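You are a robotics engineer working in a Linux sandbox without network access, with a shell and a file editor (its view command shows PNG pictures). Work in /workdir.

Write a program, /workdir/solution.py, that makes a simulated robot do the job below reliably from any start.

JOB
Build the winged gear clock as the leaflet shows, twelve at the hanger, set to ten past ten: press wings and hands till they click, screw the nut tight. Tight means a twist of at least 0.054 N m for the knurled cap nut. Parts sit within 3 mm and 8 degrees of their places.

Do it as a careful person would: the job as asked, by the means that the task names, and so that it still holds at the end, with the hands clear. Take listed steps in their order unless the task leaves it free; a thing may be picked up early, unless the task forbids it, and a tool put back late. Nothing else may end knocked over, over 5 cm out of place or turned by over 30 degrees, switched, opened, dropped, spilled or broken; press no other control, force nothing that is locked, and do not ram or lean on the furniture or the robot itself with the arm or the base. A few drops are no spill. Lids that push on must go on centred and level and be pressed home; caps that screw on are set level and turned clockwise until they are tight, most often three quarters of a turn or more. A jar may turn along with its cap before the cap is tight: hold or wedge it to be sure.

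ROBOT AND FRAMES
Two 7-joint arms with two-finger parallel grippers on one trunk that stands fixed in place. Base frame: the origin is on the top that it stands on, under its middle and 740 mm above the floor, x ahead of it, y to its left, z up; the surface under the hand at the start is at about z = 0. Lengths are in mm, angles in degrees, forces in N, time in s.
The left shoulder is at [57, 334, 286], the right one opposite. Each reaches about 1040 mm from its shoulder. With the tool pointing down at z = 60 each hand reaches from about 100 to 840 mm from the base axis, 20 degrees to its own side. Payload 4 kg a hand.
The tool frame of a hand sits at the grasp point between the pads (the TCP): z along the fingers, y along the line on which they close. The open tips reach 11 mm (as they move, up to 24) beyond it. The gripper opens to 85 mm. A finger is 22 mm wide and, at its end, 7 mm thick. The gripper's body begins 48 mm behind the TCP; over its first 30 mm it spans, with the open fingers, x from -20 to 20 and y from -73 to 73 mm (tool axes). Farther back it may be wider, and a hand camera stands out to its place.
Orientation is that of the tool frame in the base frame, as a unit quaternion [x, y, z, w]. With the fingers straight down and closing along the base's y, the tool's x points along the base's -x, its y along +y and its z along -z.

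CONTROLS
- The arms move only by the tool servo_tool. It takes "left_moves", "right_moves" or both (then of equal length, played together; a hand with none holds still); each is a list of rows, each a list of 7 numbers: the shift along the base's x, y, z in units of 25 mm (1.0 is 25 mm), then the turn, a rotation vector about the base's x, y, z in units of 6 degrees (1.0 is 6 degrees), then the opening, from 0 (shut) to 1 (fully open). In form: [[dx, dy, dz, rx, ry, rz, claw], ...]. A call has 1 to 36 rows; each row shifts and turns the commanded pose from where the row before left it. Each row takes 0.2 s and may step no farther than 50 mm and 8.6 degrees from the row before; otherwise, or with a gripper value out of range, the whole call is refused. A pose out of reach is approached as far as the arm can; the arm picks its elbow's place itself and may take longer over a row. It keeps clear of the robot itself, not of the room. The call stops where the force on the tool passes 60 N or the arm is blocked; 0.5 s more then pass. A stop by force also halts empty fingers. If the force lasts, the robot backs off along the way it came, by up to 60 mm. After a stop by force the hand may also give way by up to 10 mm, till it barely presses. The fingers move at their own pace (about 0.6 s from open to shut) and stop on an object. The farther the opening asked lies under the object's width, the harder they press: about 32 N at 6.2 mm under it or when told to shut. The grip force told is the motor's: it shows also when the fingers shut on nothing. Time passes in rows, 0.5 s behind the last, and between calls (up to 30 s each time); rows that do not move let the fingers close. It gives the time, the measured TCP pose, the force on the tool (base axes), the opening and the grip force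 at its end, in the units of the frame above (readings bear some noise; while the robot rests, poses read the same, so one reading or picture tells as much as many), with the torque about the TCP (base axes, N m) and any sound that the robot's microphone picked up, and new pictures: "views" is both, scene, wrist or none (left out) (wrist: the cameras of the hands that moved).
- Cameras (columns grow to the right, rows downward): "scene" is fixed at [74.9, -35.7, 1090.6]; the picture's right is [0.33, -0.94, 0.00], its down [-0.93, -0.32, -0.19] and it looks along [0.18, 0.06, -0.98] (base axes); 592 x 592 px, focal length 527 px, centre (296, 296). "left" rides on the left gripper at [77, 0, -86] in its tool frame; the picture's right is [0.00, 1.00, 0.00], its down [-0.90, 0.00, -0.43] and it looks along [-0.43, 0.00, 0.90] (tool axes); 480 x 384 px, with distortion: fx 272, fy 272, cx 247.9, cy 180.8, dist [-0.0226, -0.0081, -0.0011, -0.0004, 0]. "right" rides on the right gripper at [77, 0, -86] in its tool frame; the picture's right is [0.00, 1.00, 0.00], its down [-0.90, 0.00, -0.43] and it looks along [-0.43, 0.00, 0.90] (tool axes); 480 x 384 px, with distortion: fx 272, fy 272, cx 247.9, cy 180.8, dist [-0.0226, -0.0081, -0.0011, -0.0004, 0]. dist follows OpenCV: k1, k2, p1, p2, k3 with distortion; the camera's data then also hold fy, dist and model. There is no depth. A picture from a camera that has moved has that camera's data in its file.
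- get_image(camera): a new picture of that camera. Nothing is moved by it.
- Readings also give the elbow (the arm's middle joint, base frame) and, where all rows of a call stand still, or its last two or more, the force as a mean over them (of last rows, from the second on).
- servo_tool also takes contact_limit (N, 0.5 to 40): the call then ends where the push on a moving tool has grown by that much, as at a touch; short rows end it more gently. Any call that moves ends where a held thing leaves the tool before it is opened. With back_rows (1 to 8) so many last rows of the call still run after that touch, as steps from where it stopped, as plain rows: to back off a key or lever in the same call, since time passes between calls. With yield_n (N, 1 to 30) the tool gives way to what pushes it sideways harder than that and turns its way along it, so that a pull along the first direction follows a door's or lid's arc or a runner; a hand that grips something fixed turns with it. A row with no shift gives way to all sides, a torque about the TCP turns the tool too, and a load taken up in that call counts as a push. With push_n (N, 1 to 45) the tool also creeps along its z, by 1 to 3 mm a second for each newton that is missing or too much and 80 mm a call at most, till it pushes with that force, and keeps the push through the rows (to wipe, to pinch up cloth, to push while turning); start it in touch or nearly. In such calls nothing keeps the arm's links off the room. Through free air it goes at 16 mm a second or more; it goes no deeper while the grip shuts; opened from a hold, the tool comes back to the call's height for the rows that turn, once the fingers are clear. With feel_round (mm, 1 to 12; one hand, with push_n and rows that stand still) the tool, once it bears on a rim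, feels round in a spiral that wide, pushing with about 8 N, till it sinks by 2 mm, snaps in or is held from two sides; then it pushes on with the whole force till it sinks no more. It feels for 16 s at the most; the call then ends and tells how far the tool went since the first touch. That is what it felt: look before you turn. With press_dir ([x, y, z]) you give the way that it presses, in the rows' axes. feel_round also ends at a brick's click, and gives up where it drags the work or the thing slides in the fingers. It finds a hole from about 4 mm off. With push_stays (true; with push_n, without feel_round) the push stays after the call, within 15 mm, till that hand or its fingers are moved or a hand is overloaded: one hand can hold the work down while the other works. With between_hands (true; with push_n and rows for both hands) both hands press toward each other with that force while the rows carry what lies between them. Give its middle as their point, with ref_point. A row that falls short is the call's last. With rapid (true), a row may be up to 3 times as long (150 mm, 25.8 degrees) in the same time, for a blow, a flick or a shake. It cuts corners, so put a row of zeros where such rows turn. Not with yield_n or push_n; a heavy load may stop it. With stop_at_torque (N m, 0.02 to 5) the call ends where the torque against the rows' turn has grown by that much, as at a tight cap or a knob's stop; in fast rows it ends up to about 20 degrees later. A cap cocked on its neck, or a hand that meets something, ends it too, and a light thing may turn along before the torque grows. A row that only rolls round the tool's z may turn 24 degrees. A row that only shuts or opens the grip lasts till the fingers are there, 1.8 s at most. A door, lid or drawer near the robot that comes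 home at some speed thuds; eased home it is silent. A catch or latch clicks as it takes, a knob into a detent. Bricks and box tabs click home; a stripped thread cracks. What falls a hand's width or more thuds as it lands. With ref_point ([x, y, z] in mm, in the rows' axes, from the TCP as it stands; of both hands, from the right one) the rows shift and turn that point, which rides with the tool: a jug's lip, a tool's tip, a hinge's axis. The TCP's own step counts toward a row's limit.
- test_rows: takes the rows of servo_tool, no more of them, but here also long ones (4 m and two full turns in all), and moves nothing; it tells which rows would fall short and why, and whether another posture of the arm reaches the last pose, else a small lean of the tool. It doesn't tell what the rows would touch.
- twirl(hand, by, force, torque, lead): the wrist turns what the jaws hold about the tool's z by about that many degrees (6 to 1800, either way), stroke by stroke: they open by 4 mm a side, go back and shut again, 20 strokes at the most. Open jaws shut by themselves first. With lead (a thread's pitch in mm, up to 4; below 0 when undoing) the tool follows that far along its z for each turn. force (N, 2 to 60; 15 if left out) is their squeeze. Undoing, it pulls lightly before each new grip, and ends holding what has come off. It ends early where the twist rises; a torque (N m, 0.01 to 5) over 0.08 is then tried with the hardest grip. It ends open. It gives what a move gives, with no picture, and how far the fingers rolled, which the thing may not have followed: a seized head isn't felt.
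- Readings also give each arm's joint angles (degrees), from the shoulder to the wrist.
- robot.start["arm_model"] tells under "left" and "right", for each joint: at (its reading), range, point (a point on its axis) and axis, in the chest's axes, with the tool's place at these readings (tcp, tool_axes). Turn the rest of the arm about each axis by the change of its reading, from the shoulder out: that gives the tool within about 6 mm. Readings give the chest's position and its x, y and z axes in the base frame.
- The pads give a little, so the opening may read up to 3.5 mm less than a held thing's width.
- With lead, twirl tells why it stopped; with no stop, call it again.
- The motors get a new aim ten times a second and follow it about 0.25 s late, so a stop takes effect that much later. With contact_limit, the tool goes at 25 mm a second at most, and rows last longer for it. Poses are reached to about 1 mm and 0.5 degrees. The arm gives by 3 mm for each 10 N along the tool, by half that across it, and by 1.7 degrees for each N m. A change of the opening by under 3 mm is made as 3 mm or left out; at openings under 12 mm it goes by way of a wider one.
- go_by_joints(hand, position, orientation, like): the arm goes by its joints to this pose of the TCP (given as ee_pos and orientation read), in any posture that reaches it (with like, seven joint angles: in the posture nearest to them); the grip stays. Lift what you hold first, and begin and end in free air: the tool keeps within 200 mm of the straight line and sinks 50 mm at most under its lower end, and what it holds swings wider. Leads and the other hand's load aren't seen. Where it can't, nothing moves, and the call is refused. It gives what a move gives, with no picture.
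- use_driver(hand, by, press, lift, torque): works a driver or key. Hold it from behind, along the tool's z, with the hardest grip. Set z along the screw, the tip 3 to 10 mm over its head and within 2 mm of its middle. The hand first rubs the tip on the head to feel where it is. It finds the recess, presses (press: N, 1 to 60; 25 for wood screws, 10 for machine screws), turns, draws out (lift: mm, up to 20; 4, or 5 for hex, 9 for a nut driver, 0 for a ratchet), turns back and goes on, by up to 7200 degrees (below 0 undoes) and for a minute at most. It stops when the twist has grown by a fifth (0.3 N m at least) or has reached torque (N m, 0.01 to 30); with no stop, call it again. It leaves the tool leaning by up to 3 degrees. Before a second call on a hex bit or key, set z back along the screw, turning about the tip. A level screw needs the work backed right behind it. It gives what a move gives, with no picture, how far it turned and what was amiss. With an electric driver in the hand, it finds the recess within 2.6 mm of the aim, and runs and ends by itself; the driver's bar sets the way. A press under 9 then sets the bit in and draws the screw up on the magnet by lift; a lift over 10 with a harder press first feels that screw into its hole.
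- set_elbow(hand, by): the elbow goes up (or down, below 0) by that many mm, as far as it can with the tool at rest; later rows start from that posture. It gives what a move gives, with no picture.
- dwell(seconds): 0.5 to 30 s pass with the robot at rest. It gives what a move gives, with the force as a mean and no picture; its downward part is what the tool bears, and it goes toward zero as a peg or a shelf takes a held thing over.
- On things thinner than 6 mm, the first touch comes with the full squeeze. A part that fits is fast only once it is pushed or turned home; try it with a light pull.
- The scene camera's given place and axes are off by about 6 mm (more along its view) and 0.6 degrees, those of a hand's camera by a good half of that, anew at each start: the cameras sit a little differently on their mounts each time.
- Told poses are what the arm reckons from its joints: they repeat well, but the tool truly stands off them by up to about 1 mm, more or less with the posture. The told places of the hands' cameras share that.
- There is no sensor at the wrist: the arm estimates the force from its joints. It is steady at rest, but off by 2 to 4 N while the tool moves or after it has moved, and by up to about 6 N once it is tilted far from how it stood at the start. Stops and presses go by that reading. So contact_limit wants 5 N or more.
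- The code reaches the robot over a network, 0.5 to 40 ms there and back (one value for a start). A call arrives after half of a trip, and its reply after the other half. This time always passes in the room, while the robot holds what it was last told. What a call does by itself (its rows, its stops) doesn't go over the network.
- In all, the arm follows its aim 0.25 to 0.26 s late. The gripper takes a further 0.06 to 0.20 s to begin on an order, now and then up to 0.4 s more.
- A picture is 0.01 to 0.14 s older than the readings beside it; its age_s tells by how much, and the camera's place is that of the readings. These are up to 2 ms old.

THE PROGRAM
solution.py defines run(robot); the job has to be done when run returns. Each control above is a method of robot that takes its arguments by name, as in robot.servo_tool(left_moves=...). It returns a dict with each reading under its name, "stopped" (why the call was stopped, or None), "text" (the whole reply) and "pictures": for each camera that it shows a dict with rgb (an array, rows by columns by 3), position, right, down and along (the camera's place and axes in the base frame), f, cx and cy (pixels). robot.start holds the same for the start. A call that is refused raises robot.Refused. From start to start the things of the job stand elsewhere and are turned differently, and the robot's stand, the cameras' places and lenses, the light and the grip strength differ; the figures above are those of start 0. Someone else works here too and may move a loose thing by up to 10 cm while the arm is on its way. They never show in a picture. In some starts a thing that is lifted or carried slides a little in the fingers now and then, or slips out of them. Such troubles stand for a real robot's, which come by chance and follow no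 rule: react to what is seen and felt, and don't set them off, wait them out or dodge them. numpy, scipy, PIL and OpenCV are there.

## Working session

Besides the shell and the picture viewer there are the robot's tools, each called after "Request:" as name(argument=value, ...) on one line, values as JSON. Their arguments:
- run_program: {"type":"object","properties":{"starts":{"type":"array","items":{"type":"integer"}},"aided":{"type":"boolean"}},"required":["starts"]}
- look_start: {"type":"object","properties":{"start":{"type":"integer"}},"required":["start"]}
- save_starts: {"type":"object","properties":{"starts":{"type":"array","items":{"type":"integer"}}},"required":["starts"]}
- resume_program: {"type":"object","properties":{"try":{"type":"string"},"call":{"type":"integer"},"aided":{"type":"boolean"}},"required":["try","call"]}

Start 0 reads:
time_s: 0.0
left_ee_pos: [524.4, 344.2, 287.3]
left_orientation: [0.0, 1.0, 0.0, 0.001]
left_ft_force: [0.0, 0.0, 0.0]
left_torque: [0.0, 0.0, 0.0]
left_gripper_width: 85.3
left_grasp_force: 0.0
left_joint angles: [-40.1, 39.6, -72.3, 80.6, 37.5, 86.1, 149.7]
left_elbow: [256.1, 507.1, 614.1]
right_ee_pos: [452.0, -85.7, 338.6]
right_orientation: [0.0, 1.0, 0.0, 0.0]
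right_ft_force: [0.0, 0.0, 0.0]
right_torque: [0.0, 0.0, 0.0]
right_gripper_width: 85.3
right_grasp_force: 0.2
right_joint angles: [19.3, 22.1, -19.4, 74.3, 7.2, 84.8, 141.9]
right_elbow: [209.9, -284.1, 675.9]
chest position: [-0.1, -0.0, 285.9]
chest axes: [[1.0, -0.0004, 0.0], [0.0004, 1.0, 0.0], [0.0, 0.0, 1.0]]
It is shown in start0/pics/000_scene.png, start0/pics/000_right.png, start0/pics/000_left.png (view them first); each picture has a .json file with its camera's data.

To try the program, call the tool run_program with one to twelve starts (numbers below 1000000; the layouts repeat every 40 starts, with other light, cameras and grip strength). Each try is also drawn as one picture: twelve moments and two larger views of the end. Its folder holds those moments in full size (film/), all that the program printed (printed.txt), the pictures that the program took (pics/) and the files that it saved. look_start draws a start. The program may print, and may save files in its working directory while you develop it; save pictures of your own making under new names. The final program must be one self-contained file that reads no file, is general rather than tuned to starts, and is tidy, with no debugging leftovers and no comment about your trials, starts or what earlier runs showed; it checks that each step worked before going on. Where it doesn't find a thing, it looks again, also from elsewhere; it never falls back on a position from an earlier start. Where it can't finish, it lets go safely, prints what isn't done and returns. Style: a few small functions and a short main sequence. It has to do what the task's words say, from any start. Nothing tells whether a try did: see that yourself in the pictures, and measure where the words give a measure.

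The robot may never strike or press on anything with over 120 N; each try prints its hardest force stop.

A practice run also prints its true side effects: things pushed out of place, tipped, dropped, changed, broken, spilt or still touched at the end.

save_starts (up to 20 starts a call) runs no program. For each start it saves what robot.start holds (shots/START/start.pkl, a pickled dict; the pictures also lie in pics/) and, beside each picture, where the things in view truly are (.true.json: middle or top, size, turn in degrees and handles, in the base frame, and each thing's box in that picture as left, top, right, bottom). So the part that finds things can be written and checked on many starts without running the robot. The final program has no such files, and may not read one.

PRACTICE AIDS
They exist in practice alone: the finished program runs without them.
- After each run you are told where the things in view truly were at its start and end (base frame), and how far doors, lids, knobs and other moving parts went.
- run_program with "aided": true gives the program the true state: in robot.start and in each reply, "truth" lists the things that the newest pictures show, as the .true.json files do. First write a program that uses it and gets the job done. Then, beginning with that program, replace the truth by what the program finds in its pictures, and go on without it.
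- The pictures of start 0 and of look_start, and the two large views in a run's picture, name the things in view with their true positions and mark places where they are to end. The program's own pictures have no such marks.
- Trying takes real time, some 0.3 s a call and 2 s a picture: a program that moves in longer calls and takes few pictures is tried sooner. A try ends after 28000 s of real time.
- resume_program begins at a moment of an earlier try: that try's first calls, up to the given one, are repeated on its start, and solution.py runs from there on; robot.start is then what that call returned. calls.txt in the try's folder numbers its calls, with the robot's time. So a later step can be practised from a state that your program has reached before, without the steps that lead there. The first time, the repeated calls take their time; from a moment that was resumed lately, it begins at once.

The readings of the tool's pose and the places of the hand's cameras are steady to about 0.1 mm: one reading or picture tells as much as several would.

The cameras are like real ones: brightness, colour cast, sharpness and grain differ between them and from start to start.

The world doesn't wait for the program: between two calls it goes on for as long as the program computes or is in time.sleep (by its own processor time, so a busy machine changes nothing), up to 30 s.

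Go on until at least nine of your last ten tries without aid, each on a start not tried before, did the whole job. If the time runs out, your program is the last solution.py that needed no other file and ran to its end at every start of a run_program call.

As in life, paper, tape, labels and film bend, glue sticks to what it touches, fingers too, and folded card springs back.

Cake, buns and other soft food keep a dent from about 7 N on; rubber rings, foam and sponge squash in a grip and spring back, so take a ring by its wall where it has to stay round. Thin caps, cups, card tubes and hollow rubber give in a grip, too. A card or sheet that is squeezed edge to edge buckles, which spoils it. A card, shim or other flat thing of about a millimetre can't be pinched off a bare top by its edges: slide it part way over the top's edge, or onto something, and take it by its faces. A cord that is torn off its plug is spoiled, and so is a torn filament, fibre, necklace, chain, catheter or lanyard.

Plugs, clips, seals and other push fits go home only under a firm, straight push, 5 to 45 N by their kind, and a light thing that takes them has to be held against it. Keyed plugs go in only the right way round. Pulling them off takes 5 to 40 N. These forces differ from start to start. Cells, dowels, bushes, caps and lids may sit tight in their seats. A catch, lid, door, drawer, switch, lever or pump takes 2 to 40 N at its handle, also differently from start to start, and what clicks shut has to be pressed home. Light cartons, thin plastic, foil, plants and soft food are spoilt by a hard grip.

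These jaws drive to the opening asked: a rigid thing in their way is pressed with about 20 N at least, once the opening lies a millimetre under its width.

```bash
cd /workdir; ls -laR . | head -50; cat start0/pics/*.json; nproc; free -g; python3 -c "import cv2, numpy, scipy; print(cv2.__version__, numpy.__version__, scipy.__version__)"
```

```text
.:
total 16
drwxr-xr-x  4 agent agent 4096 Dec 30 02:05 .
drwxr-xr-x 22 root  root  4096 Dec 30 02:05 ..
drwxr-xr-x  2 agent agent 4096 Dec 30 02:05 pics
drwxr-xr-x  3 agent agent 4096 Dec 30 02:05 start0

./pics:
total 8
drwxr-xr-x 2 agent agent 4096 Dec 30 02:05 .
drwxr-xr-x 4 agent agent 4096 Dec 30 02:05 ..

./start0:
total 12
drwxr-xr-x 3 agent agent 4096 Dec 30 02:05 .
drwxr-xr-x 4 agent agent 4096 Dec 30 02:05 ..
drwxr-xr-x 2 agent agent 4096 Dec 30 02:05 pics

./start0/pics:
total 1008
drwxr-xr-x 2 agent agent   4096 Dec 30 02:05 .
drwxr-xr-x 3 agent agent   4096 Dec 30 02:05 ..
-rw-r--r-- 1 agent agent    271 Jan  1  1970 000_left.json
-rw-r--r-- 1 agent agent 230353 Jan  1  1970 000_left.png
-rw-r--r-- 1 agent agent    274 Jan  1  1970 000_right.json
-rw-r--r-- 1 agent agent 240771 Jan  1  1970 000_right.png
-rw-r--r-- 1 agent agent    195 Jan  1  1970 000_scene.json
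-rw-r--r-- 1 agent agent 536543 Jan  1  1970 000_scene.png
{"position": [447.6, 344.0, 373.4], "right": [-0.0001, 1.0, 0.0005], "down": [0.9018, -0.0001, 0.432], "along": [0.432, 0.0005, -0.9018], "f": 272.0, "cx": 247.9, "cy": 180.8, "fy": 272.0, "dist": [-0.0226, -0.0081, -0.0011, -0.0004, 0], "model": "radial", "age_s": 0.03}{"position": [375.7, -86.1, 425.0], "right": [-0.0002, 1.0, 0.0007], "down": [0.9027, -0.0001, 0.4302], "along": [0.4302, 0.0008, -0.9027], "f": 272.0, "cx": 247.9, "cy": 180.8, "fy": 272.0, "dist": [-0.0226, -0.0081, -0.0011, -0.0004, 0], "model": "radial", "age_s": 0.043}{"position": [74.9, -35.7, 1090.6], "right": [0.3298, -0.9441, 0.0], "down": [-0.9262, -0.3235, -0.1935], "along": [0.1826, 0.0638, -0.9811], "f": 527.1, "cx": 296.0, "cy": 296.0, "age_s": 0.109}2
               total        used        free      shared  buff/cache   available
Mem:               3           0           3           0           0           3
Swap:              0           0           0
4.12.0 2.3.5 1.16.1
```

View /workdir/start0/pics/000_scene.png

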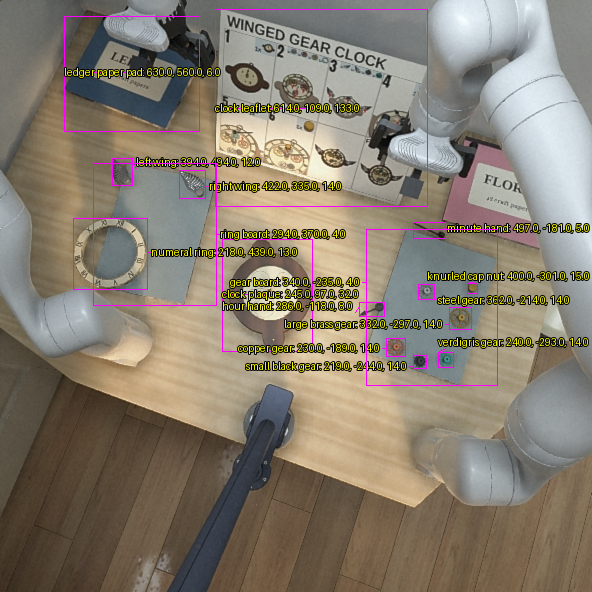

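View /workdir/start0/pics/000_right.png

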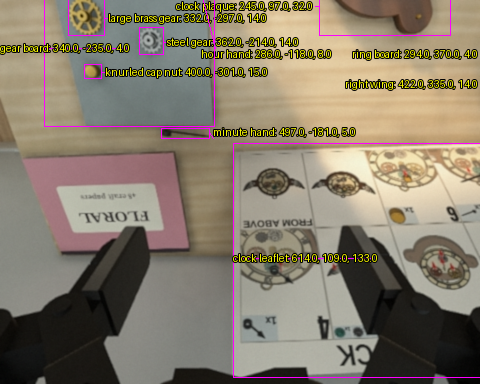

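View /workdir/start0/pics/000_left.png

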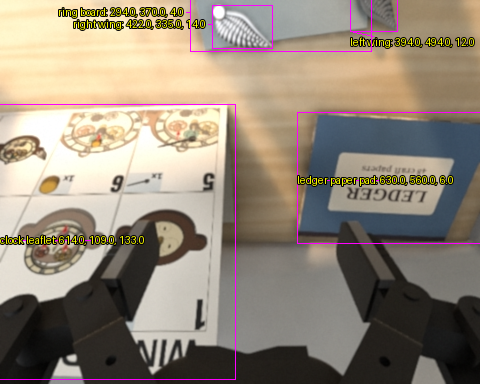

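Request:
save_starts(starts=[0,1,2,3,4,5,6,7,8,9,10,11,12,13,14,15,16,17,18,19])

```text
shots/0: start.pkl, pics/000_scene.true.json, pics/000_right.true.json, pics/000_left.true.json
shots/1: start.pkl, pics/000_scene.true.json, pics/000_right.true.json, pics/000_left.true.json
shots/2: start.pkl, pics/000_scene.true.json, pics/000_right.true.json, pics/000_left.true.json
shots/3: start.pkl, pics/000_scene.true.json, pics/000_right.true.json, pics/000_left.true.json
shots/4: start.pkl, pics/000_scene.true.json, pics/000_right.true.json, pics/000_left.true.json
shots/5: start.pkl, pics/000_scene.true.json, pics/000_right.true.json, pics/000_left.true.json
shots/6: start.pkl, pics/000_scene.true.json, pics/000_right.true.json, pics/000_left.true.json
shots/7: start.pkl, pics/000_scene.true.json, pics/000_right.true.json, pics/000_left.true.json
shots/8: start.pkl, pics/000_scene.true.json, pics/000_right.true.json, pics/000_left.true.json
shots/9: start.pkl, pics/000_scene.true.json, pics/000_right.true.json, pics/000_left.true.json
shots/10: start.pkl, pics/000_scene.true.json, pics/000_right.true.json, pics/000_left.true.json
shots/11: start.pkl, pics/000_scene.true.json, pics/000_right.true.json, pics/000_left.true.json
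shots/12: start.pkl, pics/000_scene.true.json, pics/000_right.true.json, pics/000_left.true.json
shots/13: start.pkl, pics/000_scene.true.json, pics/000_right.true.json, pics/000_left.true.json
shots/14: start.pkl, pics/000_scene.true.json, pics/000_right.true.json, pics/000_left.true.json
shots/15: start.pkl, pics/000_scene.true.json, pics/000_right.true.json, pics/000_left.true.json
shots/16: start.pkl, pics/000_scene.true.json, pics/000_right.true.json, pics/000_left.true.json
shots/17: start.pkl, pics/000_scene.true.json, pics/000_right.true.json, pics/000_left.true.json
shots/18: start.pkl, pics/000_scene.true.json, pics/000_right.true.json, pics/000_left.true.json
shots/19: start.pkl, pics/000_scene.true.json, pics/000_right.true.json, pics/000_left.true.json
```

Request:
look_start(start=1)

```text
time_s: 0.0
left_ee_pos: [471.1, 270.3, 304.5]
left_orientation: [0.0, 1.0, 0.0, 0.0]
left_ft_force: [0.0, 0.0, 0.0]
left_torque: [0.0, 0.0, 0.0]
left_gripper_width: 85.2
left_grasp_force: 0.0
left_joint angles: [-36.9, 32.3, -74.3, 87.6, 31.1, 83.7, 141.5]
left_elbow: [230.1, 470.0, 645.0]
right_ee_pos: [434.6, -149.6, 303.2]
right_orientation: [0.0, 1.0, 0.0, 0.0]
right_ft_force: [0.0, 0.0, 0.0]
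right_torque: [0.0, 0.0, 0.0]
right_gripper_width: 85.2
right_grasp_force: 0.1
right_joint angles: [-5.7, 20.8, -44.3, 88.0, 14.7, 77.2, 140.0]
right_elbow: [204.1, -352.1, 681.0]
chest position: [-0.0, -0.2, 285.8]
chest axes: [[1.0, 0.0, 0.0], [0.0, 1.0, 0.0], [0.0, 0.0, 1.0]]
pictures: runs/002_start1/pics/000_scene.png, runs/002_start1/pics/000_right.png, runs/002_start1/pics/000_left.png
```

```bash
cd /workdir; ls -R shots/0 runs; cat shots/0/pics/000_scene.true.json; python3 -c "
import pickle
d=pickle.load(open('shots/0/start.pkl','rb'))
for k,v in d.items():
    if k!='pictures': print(k, v)
for k,v in d['pictures'].items():
    print(k,{a:(b if a!='rgb' else b.shape) for a,b in v.items()})
"
```

```text
runs:
002_start1

runs/002_start1:
pics

runs/002_start1/pics:
000_left.json
000_left.png
000_right.json
000_right.png
000_scene.json
000_scene.png

shots/0:
pics
start.pkl

shots/0/pics:
000_left.json
000_left.png
000_left.true.json
000_right.json
000_right.png
000_right.true.json
000_scene.json
000_scene.png
000_scene.true.json
{"time_s": 0.0, "things": [{"name": "clock plaque", "centre": [245.0, 97.0, 32.0], "size": [236.0, 189.0, 64.0], "yaw": 28.0, "tilt": 0, "foot_top_z": [0.0, 64.0], "box": [222, 239, 312, 351]}, {"name": "numeral ring", "centre": [218.0, 439.0, 13.0], "size": [152.0, 152.0, 11.0], "yaw": -86.0, "tilt": 0, "foot_top_z": [8.0, 19.0], "box": [73, 218, 147, 289]}, {"name": "large brass gear", "centre": [332.0, -297.0, 14.0], "size": [43.0, 43.0, 12.0], "yaw": 14.0, "tilt": 0, "foot_top_z": [8.0, 20.0], "box": [449, 307, 471, 329]}, {"name": "copper gear", "centre": [230.0, -189.0, 14.0], "size": [37.0, 37.0, 12.0], "yaw": 2.0, "tilt": 0, "foot_top_z": [8.0, 20.0], "box": [386, 338, 405, 356]}, {"name": "steel gear", "centre": [362.0, -214.0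, 14.0], "size": [31.0, 31.0, 12.0], "yaw": -90.0, "tilt": 0, "foot_top_z": [8.0, 20.0], "box": [418, 284, 434, 299]}, {"name": "verdigris gear", "centre": [240.0, -293.0, 14.0], "size": [29.0, 29.0, 12.0], "yaw": -90.0, "tilt": 0, "foot_top_z": [8.0, 20.0], "box": [438, 352, 453, 367]}, {"name": "small black gear", "centre": [219.0, -244.0, 14.0], "size": [25.0, 25.0, 12.0], "yaw": -147.0, "tilt": 0, "foot_top_z": [8.0, 20.0], "box": [413, 355, 426, 368]}, {"name": "hour hand", "centre": [286.0, -118.0, 8.0], "size": [18.0, 55.0, 8.0], "yaw": 40.0, "tilt": 12, "foot_top_z": [-1.0, 18.0], "box": [359, 302, 384, 316]}, {"name": "minute hand", "centre": [497.0, -181.0, 5.0], "size": [15.0, 74.0, 8.0], "yaw": -99.0, "tilt": 90, "foot_top_z": [-6.0, 16.0], "box": [413, 222, 445, 238]}, {"name": "left wing", "centre": [394.0, 494.0, 12.0], "size": [67.0, 61.0, 12.0], "yaw": -87.0, "tilt": 12, "foot_top_z": [-1.0, 25.0], "box": [112, 158, 132, 185]}, {"name": "right wing", "centre": [422.0, 335.0, 14.0], "size": [67.0, 61.0, 12.0], "yaw": 23.0, "tilt": 0, "foot_top_z": [8.0, 20.0], "box": [179, 170, 205, 198]}, {"name": "knurled cap nut", "centre": [400.0, -301.0, 15.0], "size": [18.0, 18.0, 13.0], "yaw": -171.0, "tilt": 0, "foot_top_z": [8.0, 21.0], "box": [467, 283, 477, 293]}, {"name": "clock leaflet", "centre": [614.0, 109.0, 133.0], "size": [420.0, 193.0, 265.0], "yaw": -88.0, "tilt": 0, "foot_top_z": [0.0, 265.0], "box": [215, 9, 427, 206]}, {"name": "ring board", "centre": [294.0, 370.0, 4.0], "size": [200.0, 280.0, 8.0], "yaw": -83.0, "tilt": 0, "foot_top_z": [0.0, 8.0], "box": [93, 163, 216, 305]}, {"name": "ledger paper pad", "centre": [630.0, 560.0, 6.0], "size": [254.0, 203.0, 11.0], "yaw": -93.0, "tilt": 0, "foot_top_z": [0.0, 11.0], "box": [64, 16, 199, 131]}, {"name":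 "gear board", "centre": [340.0, -235.0, 4.0], "size": [200.0, 280.0, 8.0], "yaw": -90.0, "tilt": 0, "foot_top_z": [0.0, 8.0], "box": [366, 229, 497, 385]}]}stopped None
text time_s: 0.0
left_ee_pos: [524.4, 344.2, 287.3]
left_orientation: [0.0, 1.0, 0.0, 0.001]
left_ft_force: [0.0, 0.0, 0.0]
left_torque: [0.0, 0.0, 0.0]
left_gripper_width: 85.3
left_grasp_force: 0.0
left_joint angles: [-40.1, 39.6, -72.3, 80.6, 37.5, 86.1, 149.7]
left_elbow: [256.1, 507.1, 614.1]
right_ee_pos: [452.0, -85.7, 338.6]
right_orientation: [0.0, 1.0, 0.0, 0.0]
right_ft_force: [0.0, 0.0, 0.0]
right_torque: [0.0, 0.0, 0.0]
right_gripper_width: 85.3
right_grasp_force: 0.2
right_joint angles: [19.3, 22.1, -19.4, 74.3, 7.2, 84.8, 141.9]
right_elbow: [209.9, -284.1, 675.9]
chest position: [-0.1, -0.0, 285.9]
chest axes: [[1.0, -0.0004, 0.0], [0.0004, 1.0, 0.0], [0.0, 0.0, 1.0]]
time_s 0.0
left_ee_pos [524.4, 344.2, 287.3]
left_orientation [0.0, 1.0, 0.0, 0.001]
left_ft_force [0.0, 0.0, 0.0]
left_torque [0.0, 0.0, 0.0]
left_gripper_width 85.3
left_grasp_force 0.0
left_joint angles [-40.1, 39.6, -72.3, 80.6, 37.5, 86.1, 149.7]
left_elbow [256.1, 507.1, 614.1]
right_ee_pos [452.0, -85.7, 338.6]
right_orientation [0.0, 1.0, 0.0, 0.0]
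right_ft_force [0.0, 0.0, 0.0]
right_torque [0.0, 0.0, 0.0]
right_gripper_width 85.3
right_grasp_force 0.2
right_joint angles [19.3, 22.1, -19.4, 74.3, 7.2, 84.8, 141.9]
right_elbow [209.9, -284.1, 675.9]
chest position [-0.1, -0.0, 285.9]
chest axes [[1.0, -0.0004, 0.0], [0.0004, 1.0, 0.0], [0.0, 0.0, 1.0]]
arm_model {'left': {'at': [-40.13, 39.64, -72.31, 80.62, 37.54, 86.14, 149.74], 'range': [[-175.0, 175.0], [-126.0, 126.0], [-175.0, 175.0], [2.0, 145.0], [-175.0, 175.0], [-117.0, 117.0], [-175.0, 175.0]], 'point': [[60.0, 330.0, -128.3], [56.5, 334.1, 0.0], [155.0, 425.5, 162.0], [255.3, 507.5, 327.9], [432.6, 398.2, 318.1], [523.9, 344.7, 311.1], [524.0, 344.5, 143.7]], 'axis': [[0.0, 0.0, -1.0], [-0.6445, 0.7646, 0.0], [0.4878, 0.4112, 0.7701], [0.3651, 0.7052, -0.6078], [0.8618, -0.5029, -0.0658], [0.504, 0.8637, 0.0002], [0.0014, -0.0005, -1.0]], 'slides': [False, False, False, False, False, False, False], 'tcp': [524.2, 344.4, 1.6], 'tool_axes': [[-1.0, 0.0001, -0.0014], [0.0001, 1.0, -0.0005], [0.0014, -0.0005, -1.0]]}, 'right': {'at': [19.3, 22.14, -19.45, 74.34, 7.23, 84.75, 141.92], 'range': [[-175.0, 175.0], [-126.0, 126.0], [-175.0, 175.0], [2.0, 145.0], [-175.0, 175.0], [-117.0, 117.0], [-175.0, 175.0]], 'point': [[60.0, -330.0, -128.3], [61.8, -335.1, 0.0], [138.7, -314.9, 194.9], [209.7, -283.6, 390.6], [369.3, -150.6, 372.1], [452.2, -85.4, 362.4], [451.9, -85.3, 194.9]], 'axis': [[0.0, 0.0, 1.0], [-0.3305, 0.9438, 0.0], [-0.3558, -0.1246, -0.9262], [-0.6027, 0.788, 0.1255], [-0.7838, -0.6141, 0.0922], [-0.6167, 0.7872, 0.0002], [0.0008, 0.0003, 1.0]], 'slides': [False, False, False, False, False, False, False], 'tcp': [451.8, -85.4, 52.9], 'tool_axes': [[-1.0, 0.0, 0.0008], [0.0, 1.0, -0.0003], [-0.0008, -0.0003, -1.0]]}}
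scene {'position': array([  74.9,  -35.7, 1090.6]), 'right': array([ 0.3298, -0.9441,  0.    ]), 'down': array([-0.9262, -0.3235, -0.1935]), 'along': array([ 0.1826,  0.0638, -0.9811]), 'f': 527.1, 'cx': 296.0, 'cy': 296.0, 'age_s': 0.109, 'rgb': (592, 592, 3)}
right {'position': array([375.7, -86.1, 425. ]), 'right': array([-2.e-04,  1.e+00,  7.e-04]), 'down': array([ 9.027e-01, -1.000e-04,  4.302e-01]), 'along': array([ 4.302e-01,  8.000e-04, -9.027e-01]), 'f': 272.0, 'cx': 247.9, 'cy': 180.8, 'fy': 272.0, 'dist': array([-0.0226, -0.0081, -0.0011, -0.0004,  0.    ]), 'model': 'radial', 'age_s': 0.043, 'rgb': (384, 480, 3)}
left {'position': array([447.6, 344. , 373.4]), 'right': array([-1.e-04,  1.e+00,  5.e-04]), 'down': array([ 9.018e-01, -1.000e-04,  4.320e-01]), 'along': array([ 4.320e-01,  5.000e-04, -9.018e-01]), 'f': 272.0, 'cx': 247.9, 'cy': 180.8, 'fy': 272.0, 'dist': array([-0.0226, -0.0081, -0.0011, -0.0004,  0.    ]), 'model': 'radial', 'age_s': 0.03, 'rgb': (384, 480, 3)}
```

View /workdir/runs/002_start1/pics/000_scene.png

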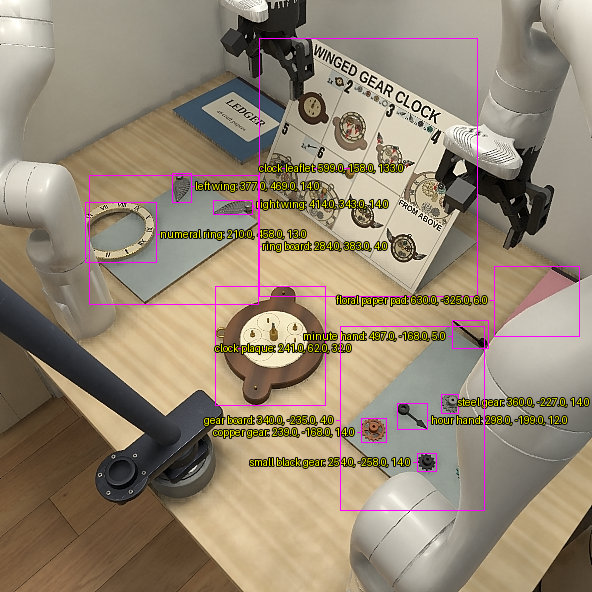

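```bash
cd /workdir; cat > tools.py <<'EOF'
import numpy as np, cv2, json, pickle, glob
def sheet(imgs, cols, path, size=None):
    if size: imgs=[cv2.resize(i,size,interpolation=cv2.INTER_AREA if size[0]<i.shape[1] else cv2.INTER_CUBIC) for i in imgs]
    h=max(i.shape[0] for i in imgs); w=max(i.shape[1] for i in imgs)
    rows=(len(imgs)+cols-1)//cols
    S=np.zeros((rows*h,cols*w,3),np.uint8)
    for k,i in enumerate(imgs):
        if i.ndim==2: i=cv2.cvtColor(i,cv2.COLOR_GRAY2BGR)
        S[k//cols*h:k//cols*h+i.shape[0],k%cols*w:k%cols*w+i.shape[1]]=i
    cv2.imwrite(path,S)
EOF
python3 -c "
from tools import *
import os
os.makedirs('v',exist_ok=True)
sheet([cv2.imread(f'shots/{s}/pics/000_scene.png') for s in range(0,9)],3,'v/a.png')
sheet([cv2.imread(f'shots/{s}/pics/000_scene.png') for s in range(9,18)],3,'v/b.png')
for s in range(20):
    d=pickle.load(open(f'shots/{s}/start.pkl','rb'))
    p=d['pictures']['scene']
    print(s,p['position'],p['along'],p['f'],p['rgb'].shape,d['left_ee_pos'],d['right_ee_pos'],d['pictures']['left']['f'],d['pictures']['left']['rgb'].shape)
"

```

```text
0 [  74.9  -35.7 1090.6] [ 0.1826  0.0638 -0.9811] 527.1 (592, 592, 3) [524.4, 344.2, 287.3] [452.0, -85.7, 338.6] 272.0 (384, 480, 3)
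1 [-142.3 -371.1  877.6] [ 0.4409  0.4303 -0.7877] 618.6 (592, 592, 3) [471.1, 270.3, 304.5] [434.6, -149.6, 303.2] 272.0 (384, 480, 3)
2 [-204.3  336.3  848.2] [ 0.4846 -0.4596 -0.7443] 640.3 (592, 592, 3) [536.5, -85.4, 307.7] [452.2, -481.3, 302.7] 272.0 (384, 480, 3)
3 [ -27.8 -985.2  713.1] [ 0.3487  0.6924 -0.6316] 643.7 (592, 592, 3) [540.7, -53.7, 341.2] [429.7, -617.5, 318.4] 272.0 (384, 480, 3)
4 [ -80.7   23.2 1092.6] [ 0.3016  0.048  -0.9522] 603.8 (592, 592, 3) [415.7, 196.3, 332.3] [430.4, -162.6, 310.0] 272.0 (384, 480, 3)
5 [ -30.7 -969.7  685.7] [ 0.2857  0.7183 -0.6344] 743.3 (592, 592, 3) [376.0, -15.8, 275.7] [341.8, -523.4, 325.6] 272.0 (384, 480, 3)
6 [ -628.1 -1404.9  1011.6] [ 0.5364  0.6554 -0.5318] 813.3 (592, 592, 3) [375.8, -14.6, 264.0] [412.8, -471.8, 303.9] 272.0 (384, 480, 3)
7 [-180.9 -320.6  913.8] [ 0.4675  0.3702 -0.8027] 706.0 (592, 592, 3) [414.6, 351.2, 300.6] [450.9, -90.5, 302.4] 272.0 (384, 480, 3)
8 [ -347.7 -1380.4  1304.6] [ 0.36    0.6483 -0.6709] 813.3 (592, 592, 3) [369.5, -71.7, 349.5] [439.7, -610.6, 252.9] 272.0 (384, 480, 3)
9 [-147.6  256.7  915.1] [ 0.3817 -0.4556 -0.8042] 531.9 (592, 592, 3) [539.8, -62.4, 317.2] [455.3, -619.3, 255.1] 272.0 (384, 480, 3)
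10 [ -204.  -1019.4   434.2] [ 0.5492  0.7653 -0.3356] 596.3 (592, 592, 3) [373.6, -44.4, 256.7] [432.0, -616.1, 287.5] 272.0 (384, 480, 3)
11 [-119.2  228.1  862.2] [ 0.3958 -0.4654 -0.7917] 540.9 (592, 592, 3) [539.2, -68.6, 298.6] [448.2, -604.0, 250.8] 272.0 (384, 480, 3)
12 [-261.7 -336.4  866.1] [ 0.5373  0.4126 -0.7355] 696.5 (592, 592, 3) [401.2, 224.0, 341.7] [444.9, -117.8, 317.0] 272.0 (384, 480, 3)
13 [  64.9   41.4 1134.3] [ 0.1675  0.0159 -0.9857] 637.6 (592, 592, 3) [465.1, 280.7, 264.7] [437.5, -141.8, 335.0] 272.0 (384, 480, 3)
14 [ -77.9  -71.4 1454.2] [ 0.2045  0.0875 -0.975 ] 813.3 (592, 592, 3) [397.9, 230.3, 306.7] [455.5, -63.6, 243.7] 272.0 (384, 480, 3)
15 [  34.1 -933.4  821.2] [ 0.2443  0.6074 -0.7559] 680.0 (592, 592, 3) [374.6, -35.7, 266.3] [464.1, -549.9, 292.6] 272.0 (384, 480, 3)
16 [-275.9   57.1 1421.2] [ 0.3834  0.0147 -0.9235] 794.5 (592, 592, 3) [474.9, 350.3, 331.3] [445.7, -113.3, 332.9] 272.0 (384, 480, 3)
17 [  73.3 -948.3  788.2] [ 0.1525  0.6805 -0.7167] 564.1 (592, 592, 3) [374.3, -39.0, 346.9] [404.8, -479.2, 345.9] 272.0 (384, 480, 3)
18 [ -52.1  105.7 1066.9] [ 0.3482 -0.0717 -0.9347] 602.0 (592, 592, 3) [416.8, 194.2, 335.2] [446.5, -108.8, 306.8] 272.0 (384, 480, 3)
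19 [ -275.4 -1213.4  1127.8] [ 0.3529  0.731  -0.584 ] 813.3 (592, 592, 3) [395.9, 234.0, 298.9] [448.1, -101.9, 304.3] 272.0 (384, 480, 3)
```

Request:
save_starts(starts=[20,21,22,23,24,25,26,27,28,29,30,31,32,33,34,35,36,37,38,39])

```text
shots/20: start.pkl, pics/000_scene.true.json, pics/000_right.true.json, pics/000_left.true.json
shots/21: start.pkl, pics/000_scene.true.json, pics/000_right.true.json, pics/000_left.true.json
shots/22: start.pkl, pics/000_scene.true.json, pics/000_right.true.json, pics/000_left.true.json
shots/23: start.pkl, pics/000_scene.true.json, pics/000_right.true.json, pics/000_left.true.json
shots/24: start.pkl, pics/000_scene.true.json, pics/000_right.true.json, pics/000_left.true.json
shots/25: start.pkl, pics/000_scene.true.json, pics/000_right.true.json, pics/000_left.true.json
shots/26: start.pkl, pics/000_scene.true.json, pics/000_right.true.json, pics/000_left.true.json
shots/27: start.pkl, pics/000_scene.true.json, pics/000_right.true.json, pics/000_left.true.json
shots/28: start.pkl, pics/000_scene.true.json, pics/000_right.true.json, pics/000_left.true.json
shots/29: start.pkl, pics/000_scene.true.json, pics/000_right.true.json, pics/000_left.true.json
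shots/30: start.pkl, pics/000_scene.true.json, pics/000_right.true.json, pics/000_left.true.json
shots/31: start.pkl, pics/000_scene.true.json, pics/000_right.true.json, pics/000_left.true.json
shots/32: start.pkl, pics/000_scene.true.json, pics/000_right.true.json, pics/000_left.true.json
shots/33: start.pkl, pics/000_scene.true.json, pics/000_right.true.json, pics/000_left.true.json
shots/34: start.pkl, pics/000_scene.true.json, pics/000_right.true.json, pics/000_left.true.json
shots/35: start.pkl, pics/000_scene.true.json, pics/000_right.true.json, pics/000_left.true.json
shots/36: start.pkl, pics/000_scene.true.json, pics/000_right.true.json, pics/000_left.true.json
shots/37: start.pkl, pics/000_scene.true.json, pics/000_right.true.json, pics/000_left.true.json
shots/38: start.pkl, pics/000_scene.true.json, pics/000_right.true.json, pics/000_left.true.json
shots/39: start.pkl, pics/000_scene.true.json, pics/000_right.true.json, pics/000_left.true.json
```

View /workdir/v/a.png

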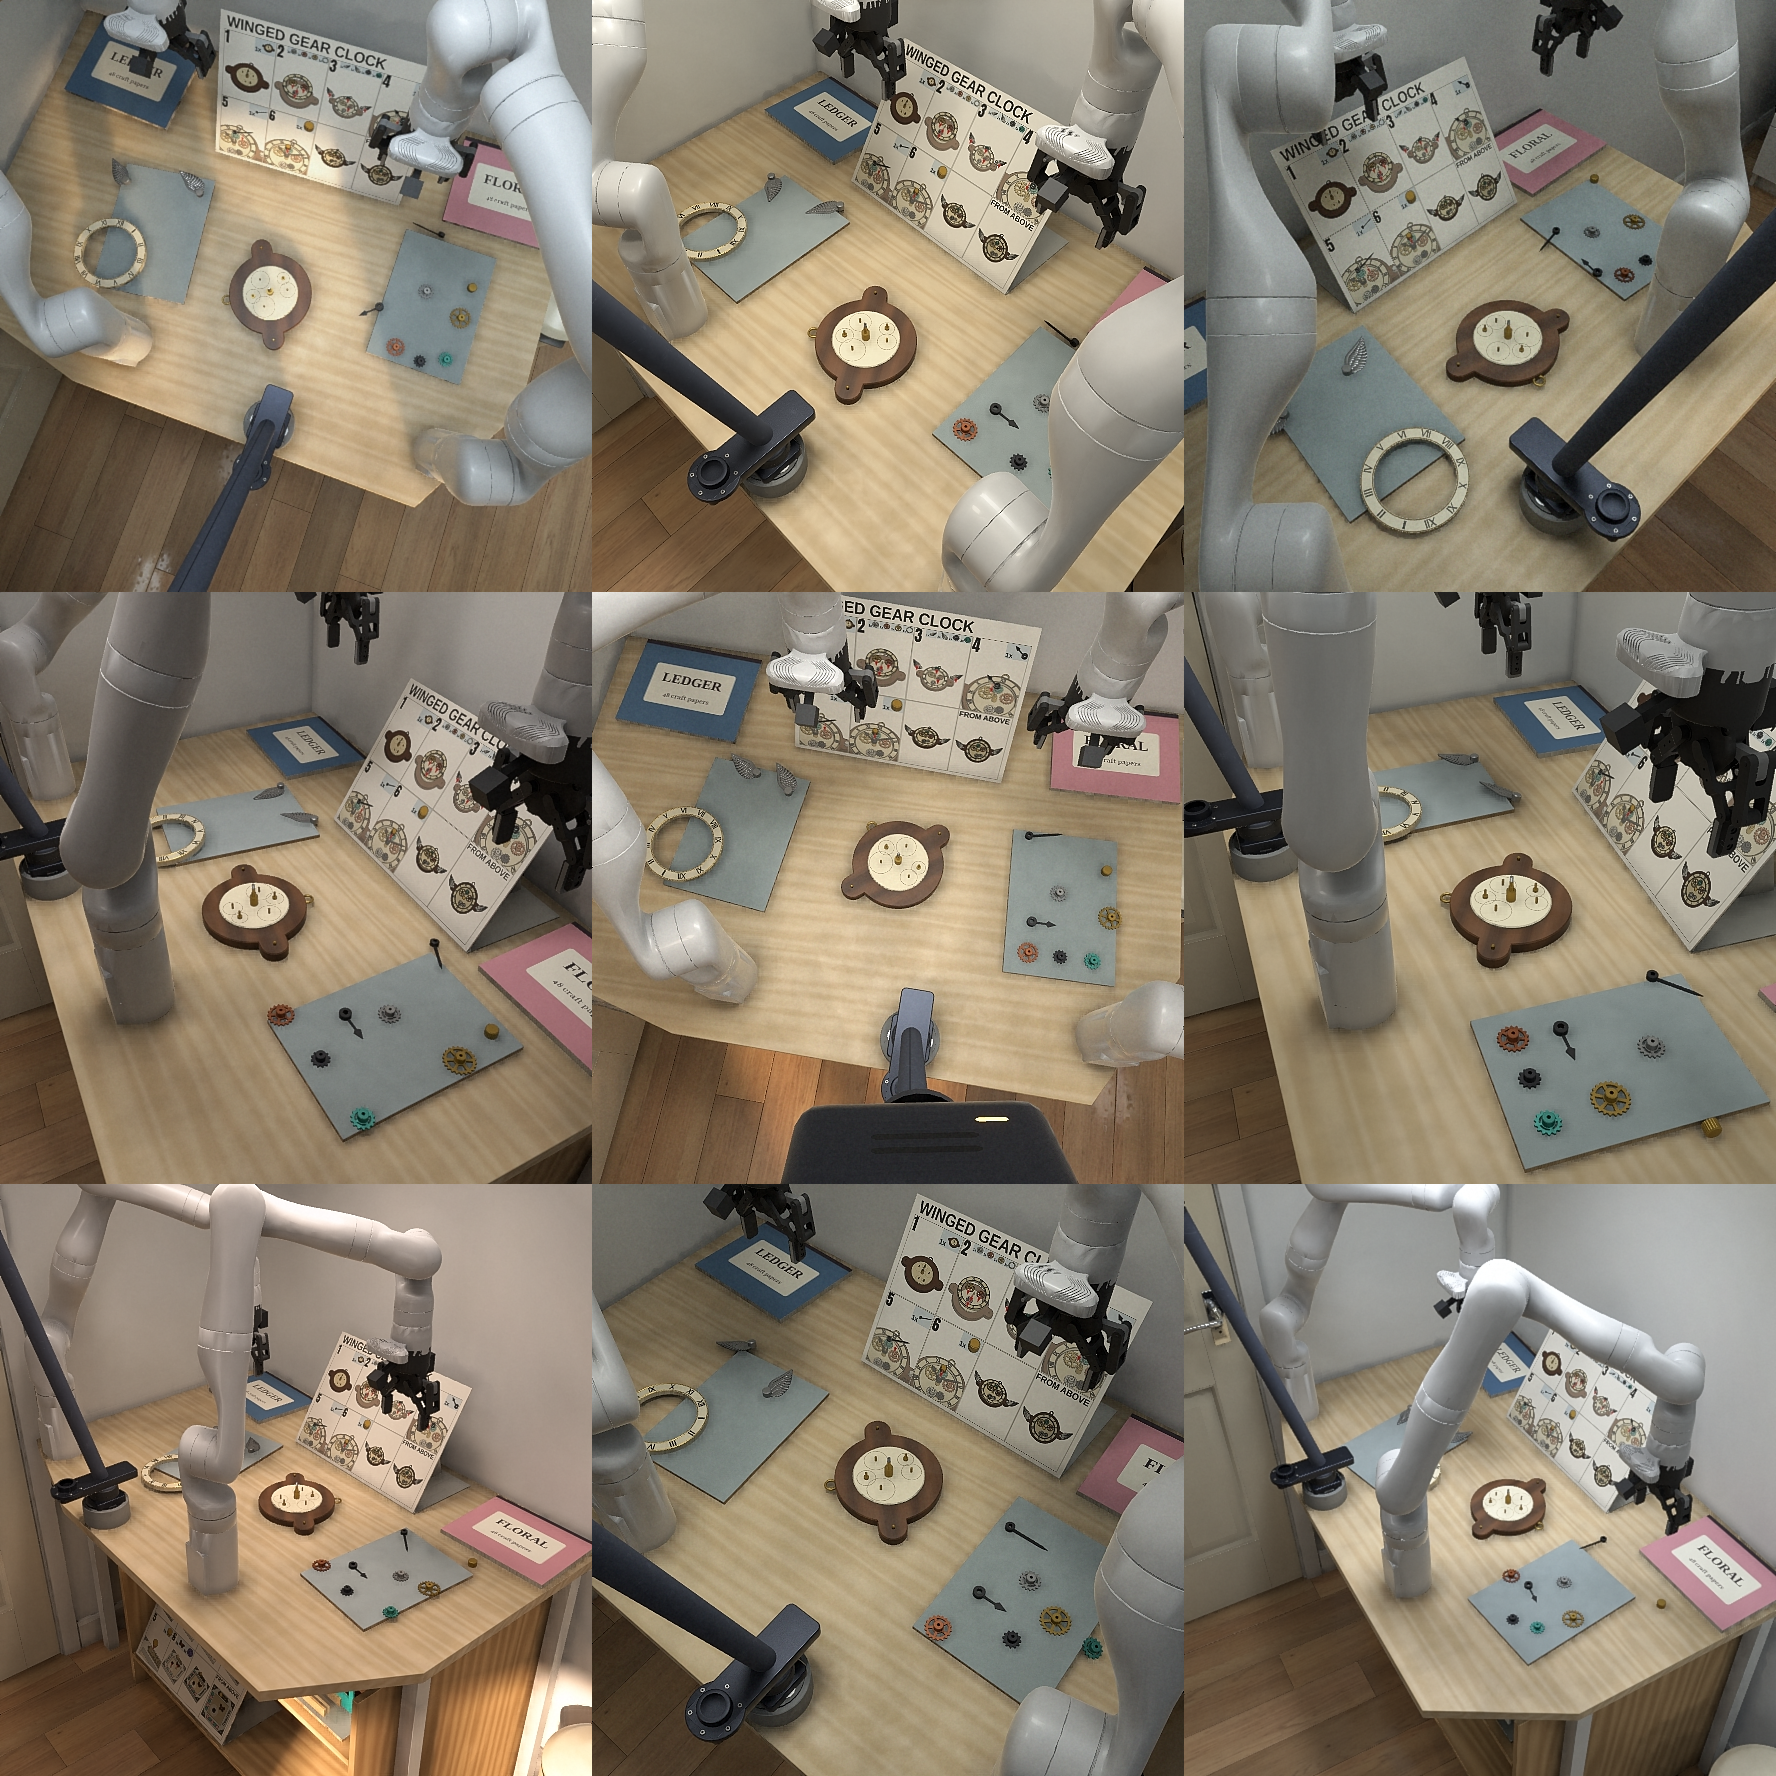

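```bash
cd /workdir; cat > tab.py <<'EOF'
import json,collections,sys
T=collections.defaultdict(dict)
for s in range(40):
    for c in ['scene','left','right']:
        for t in json.load(open(f'shots/{s}/pics/000_{c}.true.json'))['things']:
            T[t['name']][s]=t
import numpy as np
for n in T:
    a=np.array([t['centre'] for t in T[n].values()])
    print(n,len(T[n]),set(tuple(t['size']) for t in T[n].values()),a.min(0),a.max(0))
    if 'pad' in n or 'board' in n or 'leaflet' in n or 'plaque' in n:
        print('   yaw',[int(t['yaw']) for t in T[n].values()])
    else:
        print('   tilted',[(s,t['tilt'],t['foot_top_z']) for s,t in T[n].items() if t['tilt']>0])
        print('   off board flat',[(s) for s,t in T[n].items() if t['tilt']==0 and t['foot_top_z'][0]<5], 'missing',[s for s in range(40) if s not in T[n]])
EOF
python3 tab.py
```

```text
clock plaque 40 {(236.0, 189.0, 64.0)} [ 200. -273.   32.] [368. 165.  32.]
   yaw [28, 32, 78, -99, -48, 56, -123, 46, -162, -74, 19, -172, -159, -55, 80, -160, 174, -77, 1, -122, 140, 136, -173, 51, -170, 22, 17, 76, -43, -42, -177, -74, 158, 22, 138, -136, -77, 155, -144, -102]
numeral ring 40 {(152.0, 152.0, 11.0)} [148. -30.  12.] [289. 519.  13.]
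   tilted [(2, 6, [-2.0, 27.0]), (3, 6, [-3.0, 29.0]), (15, 6, [-3.0, 30.0]), (19, 6, [-3.0, 28.0]), (21, 6, [-3.0, 29.0]), (23, 5, [-2.0, 26.0]), (29, 6, [-2.0, 28.0]), (31, 6, [-3.0, 29.0]), (39, 6, [-1.0, 27.0])]
   off board flat [] missing []
large brass gear 39 {(43.0, 43.0, 12.0)} [ 260. -638.   11.] [ 400. -227.   14.]
   tilted [(12, 13, [-2.0, 23.0]), (13, 20, [-2.0, 28.0]), (16, 13, [-1.0, 22.0]), (27, 16, [-3.0, 26.0]), (37, 15, [-2.0, 24.0])]
   off board flat [] missing [21]
copper gear 40 {(37.0, 37.0, 12.0)} [ 145. -497.   11.] [279. -79.  14.]
   tilted [(10, 20, [-1.0, 25.0]), (18, 26, [-1.0, 28.0]), (19, 15, [-2.0, 23.0]), (24, 20, [0.0, 24.0]), (34, 21, [-1.0, 25.0])]
   off board flat [] missing []
steel gear 40 {(31.0, 31.0, 12.0)} [ 278. -562.   14.] [ 387. -160.   14.]
   tilted []
   off board flat [] missing []
verdigris gear 38 {(29.0, 29.0, 12.0)} [ 140. -648.    6.] [ 308. -233.   14.]
   tilted [(7, 18, [-2.0, 22.0]), (15, 18, [-1.0, 22.0]), (17, 30, [-2.0, 27.0]), (20, 25, [-2.0, 24.0]), (28, 22, [-1.0, 23.0]), (38, 33, [-3.0, 29.0])]
   off board flat [12, 39] missing [2, 21]
small black gear 40 {(25.0, 25.0, 12.0)} [ 150. -565.   14.] [ 266. -183.   14.]
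   tilted []
   off board flat [] missing []
hour hand 40 {(18.0, 55.0, 8.0)} [ 224. -512.    7.] [ 359. -106.   12.]
   tilted [(0, 12, [-1.0, 18.0]), (15, 19, [-1.0, 25.0]), (22, 90, [-4.0, 19.0]), (37, 90, [-4.0, 19.0])]
   off board flat [] missing []
minute hand 40 {(15.0, 74.0, 8.0)} [ 341. -536.    4.] [502. -83.  14.]
   tilted [(0, 90, [-6.0, 16.0]), (1, 90, [-6.0, 16.0]), (3, 12, [-1.0, 22.0]), (8, 7, [0.0, 17.0]), (14, 8, [0.0, 17.0]), (17, 27, [-1.0, 28.0]), (34, 9, [0.0, 19.0]), (38, 3, [8.0, 19.0])]
   off board flat [23, 31] missing []
left wing 40 {(67.0, 61.0, 12.0)} [288.  93.   6.] [481. 508.  14.]
   tilted [(0, 12, [-1.0, 25.0]), (2, 8, [0.0, 23.0]), (7, 17, [-8.0, 28.0]), (14, 8, [0.0, 25.0]), (17, 9, [0.0, 24.0]), (22, 8, [0.0, 21.0]), (26, 20, [-7.0, 33.0]), (30, 9, [0.0, 22.0]), (32, 10, [0.0, 24.0])]
   off board flat [15] missing []
right wing 40 {(67.0, 61.0, 12.0)} [313. -20.  11.] [487. 392.  15.]
   tilted [(5, 17, [-1.0, 30.0]), (32, 12, [-1.0, 24.0])]
   off board flat [] missing []
knurled cap nut 40 {(18.0, 18.0, 13.0)} [ 354. -650.    7.] [ 493. -228.   15.]
   tilted [(5, 90, [-4.0, 21.0]), (16, 90, [-2.0, 19.0]), (18, 90, [-2.0, 19.0]), (19, 90, [-4.0, 21.0]), (23, 86, [-3.0, 21.0]), (30, 90, [-2.0, 19.0]), (37, 86, [-3.0, 21.0])]
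   off board flat [6, 8, 20, 27, 28, 29, 31, 35, 36, 39] missing []
clock leaflet 40 {(420.0, 193.0, 265.0)} [ 563. -258.  133.] [631. 158. 133.]
   yaw [-88, -92, -88, -90, -92, -95, -91, -91, -88, -86, -88, -92, -93, -88, -86, -93, -89, -83, -92, -90, -89, -87, -86, -90, -88, -89, -91, -88, -93, -88, -91, -90, -88, -90, -90, -91, -91, -90, -90, -92]
ring board 40 {(200.0, 280.0, 8.0)} [223.  30.   4.] [361. 467.   4.]
   yaw [-83, -90, -94, -97, -96, -91, -77, -85, -76, -91, -100, -86, -99, -97, -100, -90, -88, -88, -80, -82, -86, -90, -82, -89, -81, -68, -90, -106, -96, -86, -95, -90, -88, -91, -86, -97, -89, -101, -82, -99]
ledger paper pad 7 {(254.0, 203.0, 11.0)} [630. 560.   6.] [630. 610.   6.]
   yaw [-93, -93, -93, -93, -93, -93, -93]
gear board 40 {(200.0, 280.0, 8.0)} [ 265. -548.    4.] [ 357. -173.    4.]
   yaw [-90, -90, -94, -89, -88, -95, -95, -89, -83, -100, -95, -93, -90, -94, -95, -90, -94, -84, -92, -84, -96, -92, -96, -90, -91, -93, -89, -84, -80, -90, -93, -89, -94, -98, -87, -86, -77, -90, -89, -89]
floral paper pad 31 {(254.0, 203.0, 11.0)} [ 580. -625.    6.] [ 630. -275.    6.]
   yaw [-88, -88, -88, -88, -88, -88, -88, -88, -88, -88, -88, -88, -88, -88, -88, -88, -88, -88, -88, -88, -88, -88, -88, -88, -88, -88, -88, -88, -88, -88, -88]
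```

```bash
cd /workdir; cat > lib0.py <<'EOF'
import numpy as np, cv2, pickle, math
from scipy.spatial.transform import Rotation as Rot

DOWN = np.diag([-1.0, 1.0, -1.0])
def rz(a): return Rot.from_euler('z', a, degrees=True).as_matrix()
def ry(a): return Rot.from_euler('y', a, degrees=True).as_matrix()
def rx(a): return Rot.from_euler('x', a, degrees=True).as_matrix()
CAM_AT=np.array([77.,0,-86]); CAM_ALONG=np.array([-0.431,0,0.902])
class Arm:
    def __init__(s, robot, side):
        s.robot, s.side = robot, side
        s.grip = 1.0
        s.read(robot.start)
        s.grip=min(1,s.width/85)
    def read(s, r):
        s.r = r
        s.p = np.array(r[s.side+'_ee_pos'], float)
        s.R = Rot.from_quat(r[s.side+'_orientation']).as_matrix()
        s.width = r[s.side+'_gripper_width']
        s.force = np.array(r[s.side+'_ft_force'])
        s.joints = r[s.side+'_joint angles']
        return r
    def go(s, p=None, R=None, grip=None, step=40., **kw):
        p = s.p if p is None else np.array(p, float)
        R = s.R if R is None else R
        if grip is not None: s.grip = grip
        d = p - s.p
        w = Rot.from_matrix(R @ s.R.T).as_rotvec(degrees=True)
        n = max(1, int(np.ceil(max(np.linalg.norm(d)/step, np.linalg.norm(w)/8.))))
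        row = [*(d/n/25), *(w/n/6), s.grip]
        while n > 0:
            k=min(n,36); n-=k
            r = s.read(s.robot.servo_tool(**{s.side+'_moves': [[float(x) for x in row]]*k}, **kw))
            if r['stopped']: print('stopped', r['stopped']); break
        return r
    def look(s):
        r=s.robot.get_image(camera=s.side)
        return r
    def view(s, target, R, dist):
        cam=np.array(target)-dist*(R@CAM_ALONG)
        return cam-R@CAM_AT
EOF
cat > body.py <<'EOF'

def run(robot):
    L=Arm(robot,'left'); Rr=Arm(robot,'right')
    T={t['name']:t for t in robot.start['truth']} if isinstance(robot.start['truth'],list) else robot.start['truth']
    print(robot.start['truth'] if not isinstance(robot.start['truth'],list) else robot.start['truth'][:2])
    Rr.go([350,-330,330],DOWN)
    L.go([380,300,300],DOWN)
    R=ry(-28)@DOWN
    for z,x in ((175,635),(65,560)):
        for y in ((260,160,60,-40) if z>100 else (-40,60,160,260)):
            p=L.view([x,y,z],R,185)
            r=L.go(p,R)
            print(p,L.p,r['stopped'])
            r=L.look()
    print(r['text'])
    print(r.keys())
EOF
cat lib0.py body.py > solution.py
```

```text
(no output)
```

Request:
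run_program(starts=[0], aided=true)

```text
start 0: the program ran to its end; ended at 19 s after 18 calls; force stops 0; side effects: none; picture: runs/004_start0/film.png
truly, at the start (base frame, mm): clock plaque middle [245.0, 97.0, 32.0], turned 28.0 degrees; numeral ring middle [218.0, 439.0, 13.0], turned -86.0 degrees; large brass gear middle [332.0, -297.0, 14.0], turned 14.0 degrees; copper gear middle [230.0, -189.0, 14.0], turned 2.0 degrees; steel gear middle [362.0, -214.0, 14.0], turned -90.0 degrees; verdigris gear middle [240.0, -293.0, 14.0], turned -90.0 degrees; small black gear middle [219.0, -244.0, 14.0], turned -147.0 degrees; hour hand middle [286.0, -118.0, 8.0], turned 40.0 degrees; minute hand middle [497.0, -181.0, 5.0], turned -99.0 degrees; left wing middle [394.0, 494.0, 12.0], turned -87.0 degrees; right wing middle [422.0, 335.0, 14.0], turned 23.0 degrees; knurled cap nut middle [400.0, -301.0, 15.0], turned -171.0 degrees; clock leaflet middle [614.0, 109.0, 133.0], turned -88.0 degrees; ring board middle [294.0, 370.0, 4.0], turned -83.0 degrees; ledger paper pad middle [630.0, 560.0, 6.0], turned -93.0 degrees; gear board middle [340.0, -235.0, 4.0], turned -90.0 degrees
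truly, at the end (base frame, mm): clock plaque middle [245.0, 97.0, 32.0], turned 28.0 degrees; numeral ring middle [218.0, 439.0, 13.0], turned -86.0 degrees; large brass gear middle [332.0, -297.0, 14.0], turned 14.0 degrees; copper gear middle [230.0, -189.0, 14.0], turned 2.0 degrees; steel gear middle [362.0, -214.0, 14.0], turned -90.0 degrees; verdigris gear middle [240.0, -293.0, 14.0], turned -90.0 degrees; small black gear middle [219.0, -244.0, 14.0], turned -147.0 degrees; hour hand middle [286.0, -118.0, 8.0], turned 40.0 degrees; minute hand middle [497.0, -181.0, 5.0], turned -99.0 degrees; left wing middle [394.0, 494.0, 12.0], turned -87.0 degrees; right wing middle [422.0, 335.0, 14.0], turned 23.0 degrees; knurled cap nut middle [400.0, -301.0, 15.0], turned -171.0 degrees; clock leaflet middle [614.0, 109.0, 133.0], turned -88.0 degrees; ring board middle [294.0, 370.0, 4.0], turned -83.0 degrees; gear board middle [340.0, -235.0, 4.0], turned -90.0 degrees; ledger paper pad middle [630.0, 560.0, 6.0], turned -93.0 degrees
[{'name': 'clock plaque', 'centre': [245.0, 97.0, 32.0], 'size': [236.0, 189.0, 64.0], 'yaw': 28.0, 'tilt': 0, 'foot_top_z': [0.0, 64.0]}, {'name': 'numeral ring', 'centre': [218.0, 439.0, 13.0], 'size': [152.0, 152.0, 11.0], 'yaw': -86.0, 'tilt': 0, 'foot_top_z': [8.0, 19.0]}]
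[594.61897305 260.         245.11996711] [595.1 260.2 244.5] None
[594.61897305 160.         245.11996711] [594.1 159.2 245.5] None
[594.61897305  60.         245.11996711] [595.2  60.9 244.5] None
[594.61897305 -40.         245.11996711] [594.8 -39.9 245.7] None
[519.61897305 -40.         135.11996711] [519.7 -40.1 136.2] None
[519.61897305  60.         135.11996711] [519.8  59.1 134.3] None
[519.61897305 160.         135.11996711] [519.5 160.7 135.2] None
[519.61897305 260.         135.11996711] [519.4 259.4 135.7] None
taken
dict_keys(['stopped', 'text', 'taken', 'truth', 'pictures'])
```

```bash
cd /workdir; ls runs/004_start0 runs/004_start0/pics; cat runs/004_start0/calls.txt | head; python3 -c "
from tools import *
fs=sorted(glob.glob('runs/004_start0/pics/*left.png'))
print(fs)
ims=[cv2.rotate(cv2.imread(f),cv2.ROTATE_180) for f in fs[-8:]]
sheet(ims[:4],2,'v/a.png',(960,768))
sheet(ims[4:][::-1],2,'v/b.png',(960,768))
"
```

```text
runs/004_start0:
calls.txt
film
film.png
pics
printed.txt
solution.py

runs/004_start0/pics:
000_left.json
000_left.png
000_right.json
000_right.png
000_scene.json
000_scene.png
005_left.json
005_left.png
007_left.json
007_left.png
009_left.json
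009_left.png
012_left.json
012_left.png
014_left.json
014_left.png
016_left.json
016_left.png
019_left.json
019_left.png
021_left.json
021_left.png
1 4.0 s servo_tool
2 5.5 s servo_tool
3 7.4 s servo_tool
4 7.4 s get_image
5 8.9 s servo_tool
6 8.9 s get_image
7 10.1 s servo_tool
8 10.1 s get_image
9 12.0 s servo_tool
10 12.0 s get_image
['runs/004_start0/pics/000_left.png', 'runs/004_start0/pics/005_left.png', 'runs/004_start0/pics/007_left.png', 'runs/004_start0/pics/009_left.png', 'runs/004_start0/pics/012_left.png', 'runs/004_start0/pics/014_left.png', 'runs/004_start0/pics/016_left.png', 'runs/004_start0/pics/019_left.png', 'runs/004_start0/pics/021_left.png']
```

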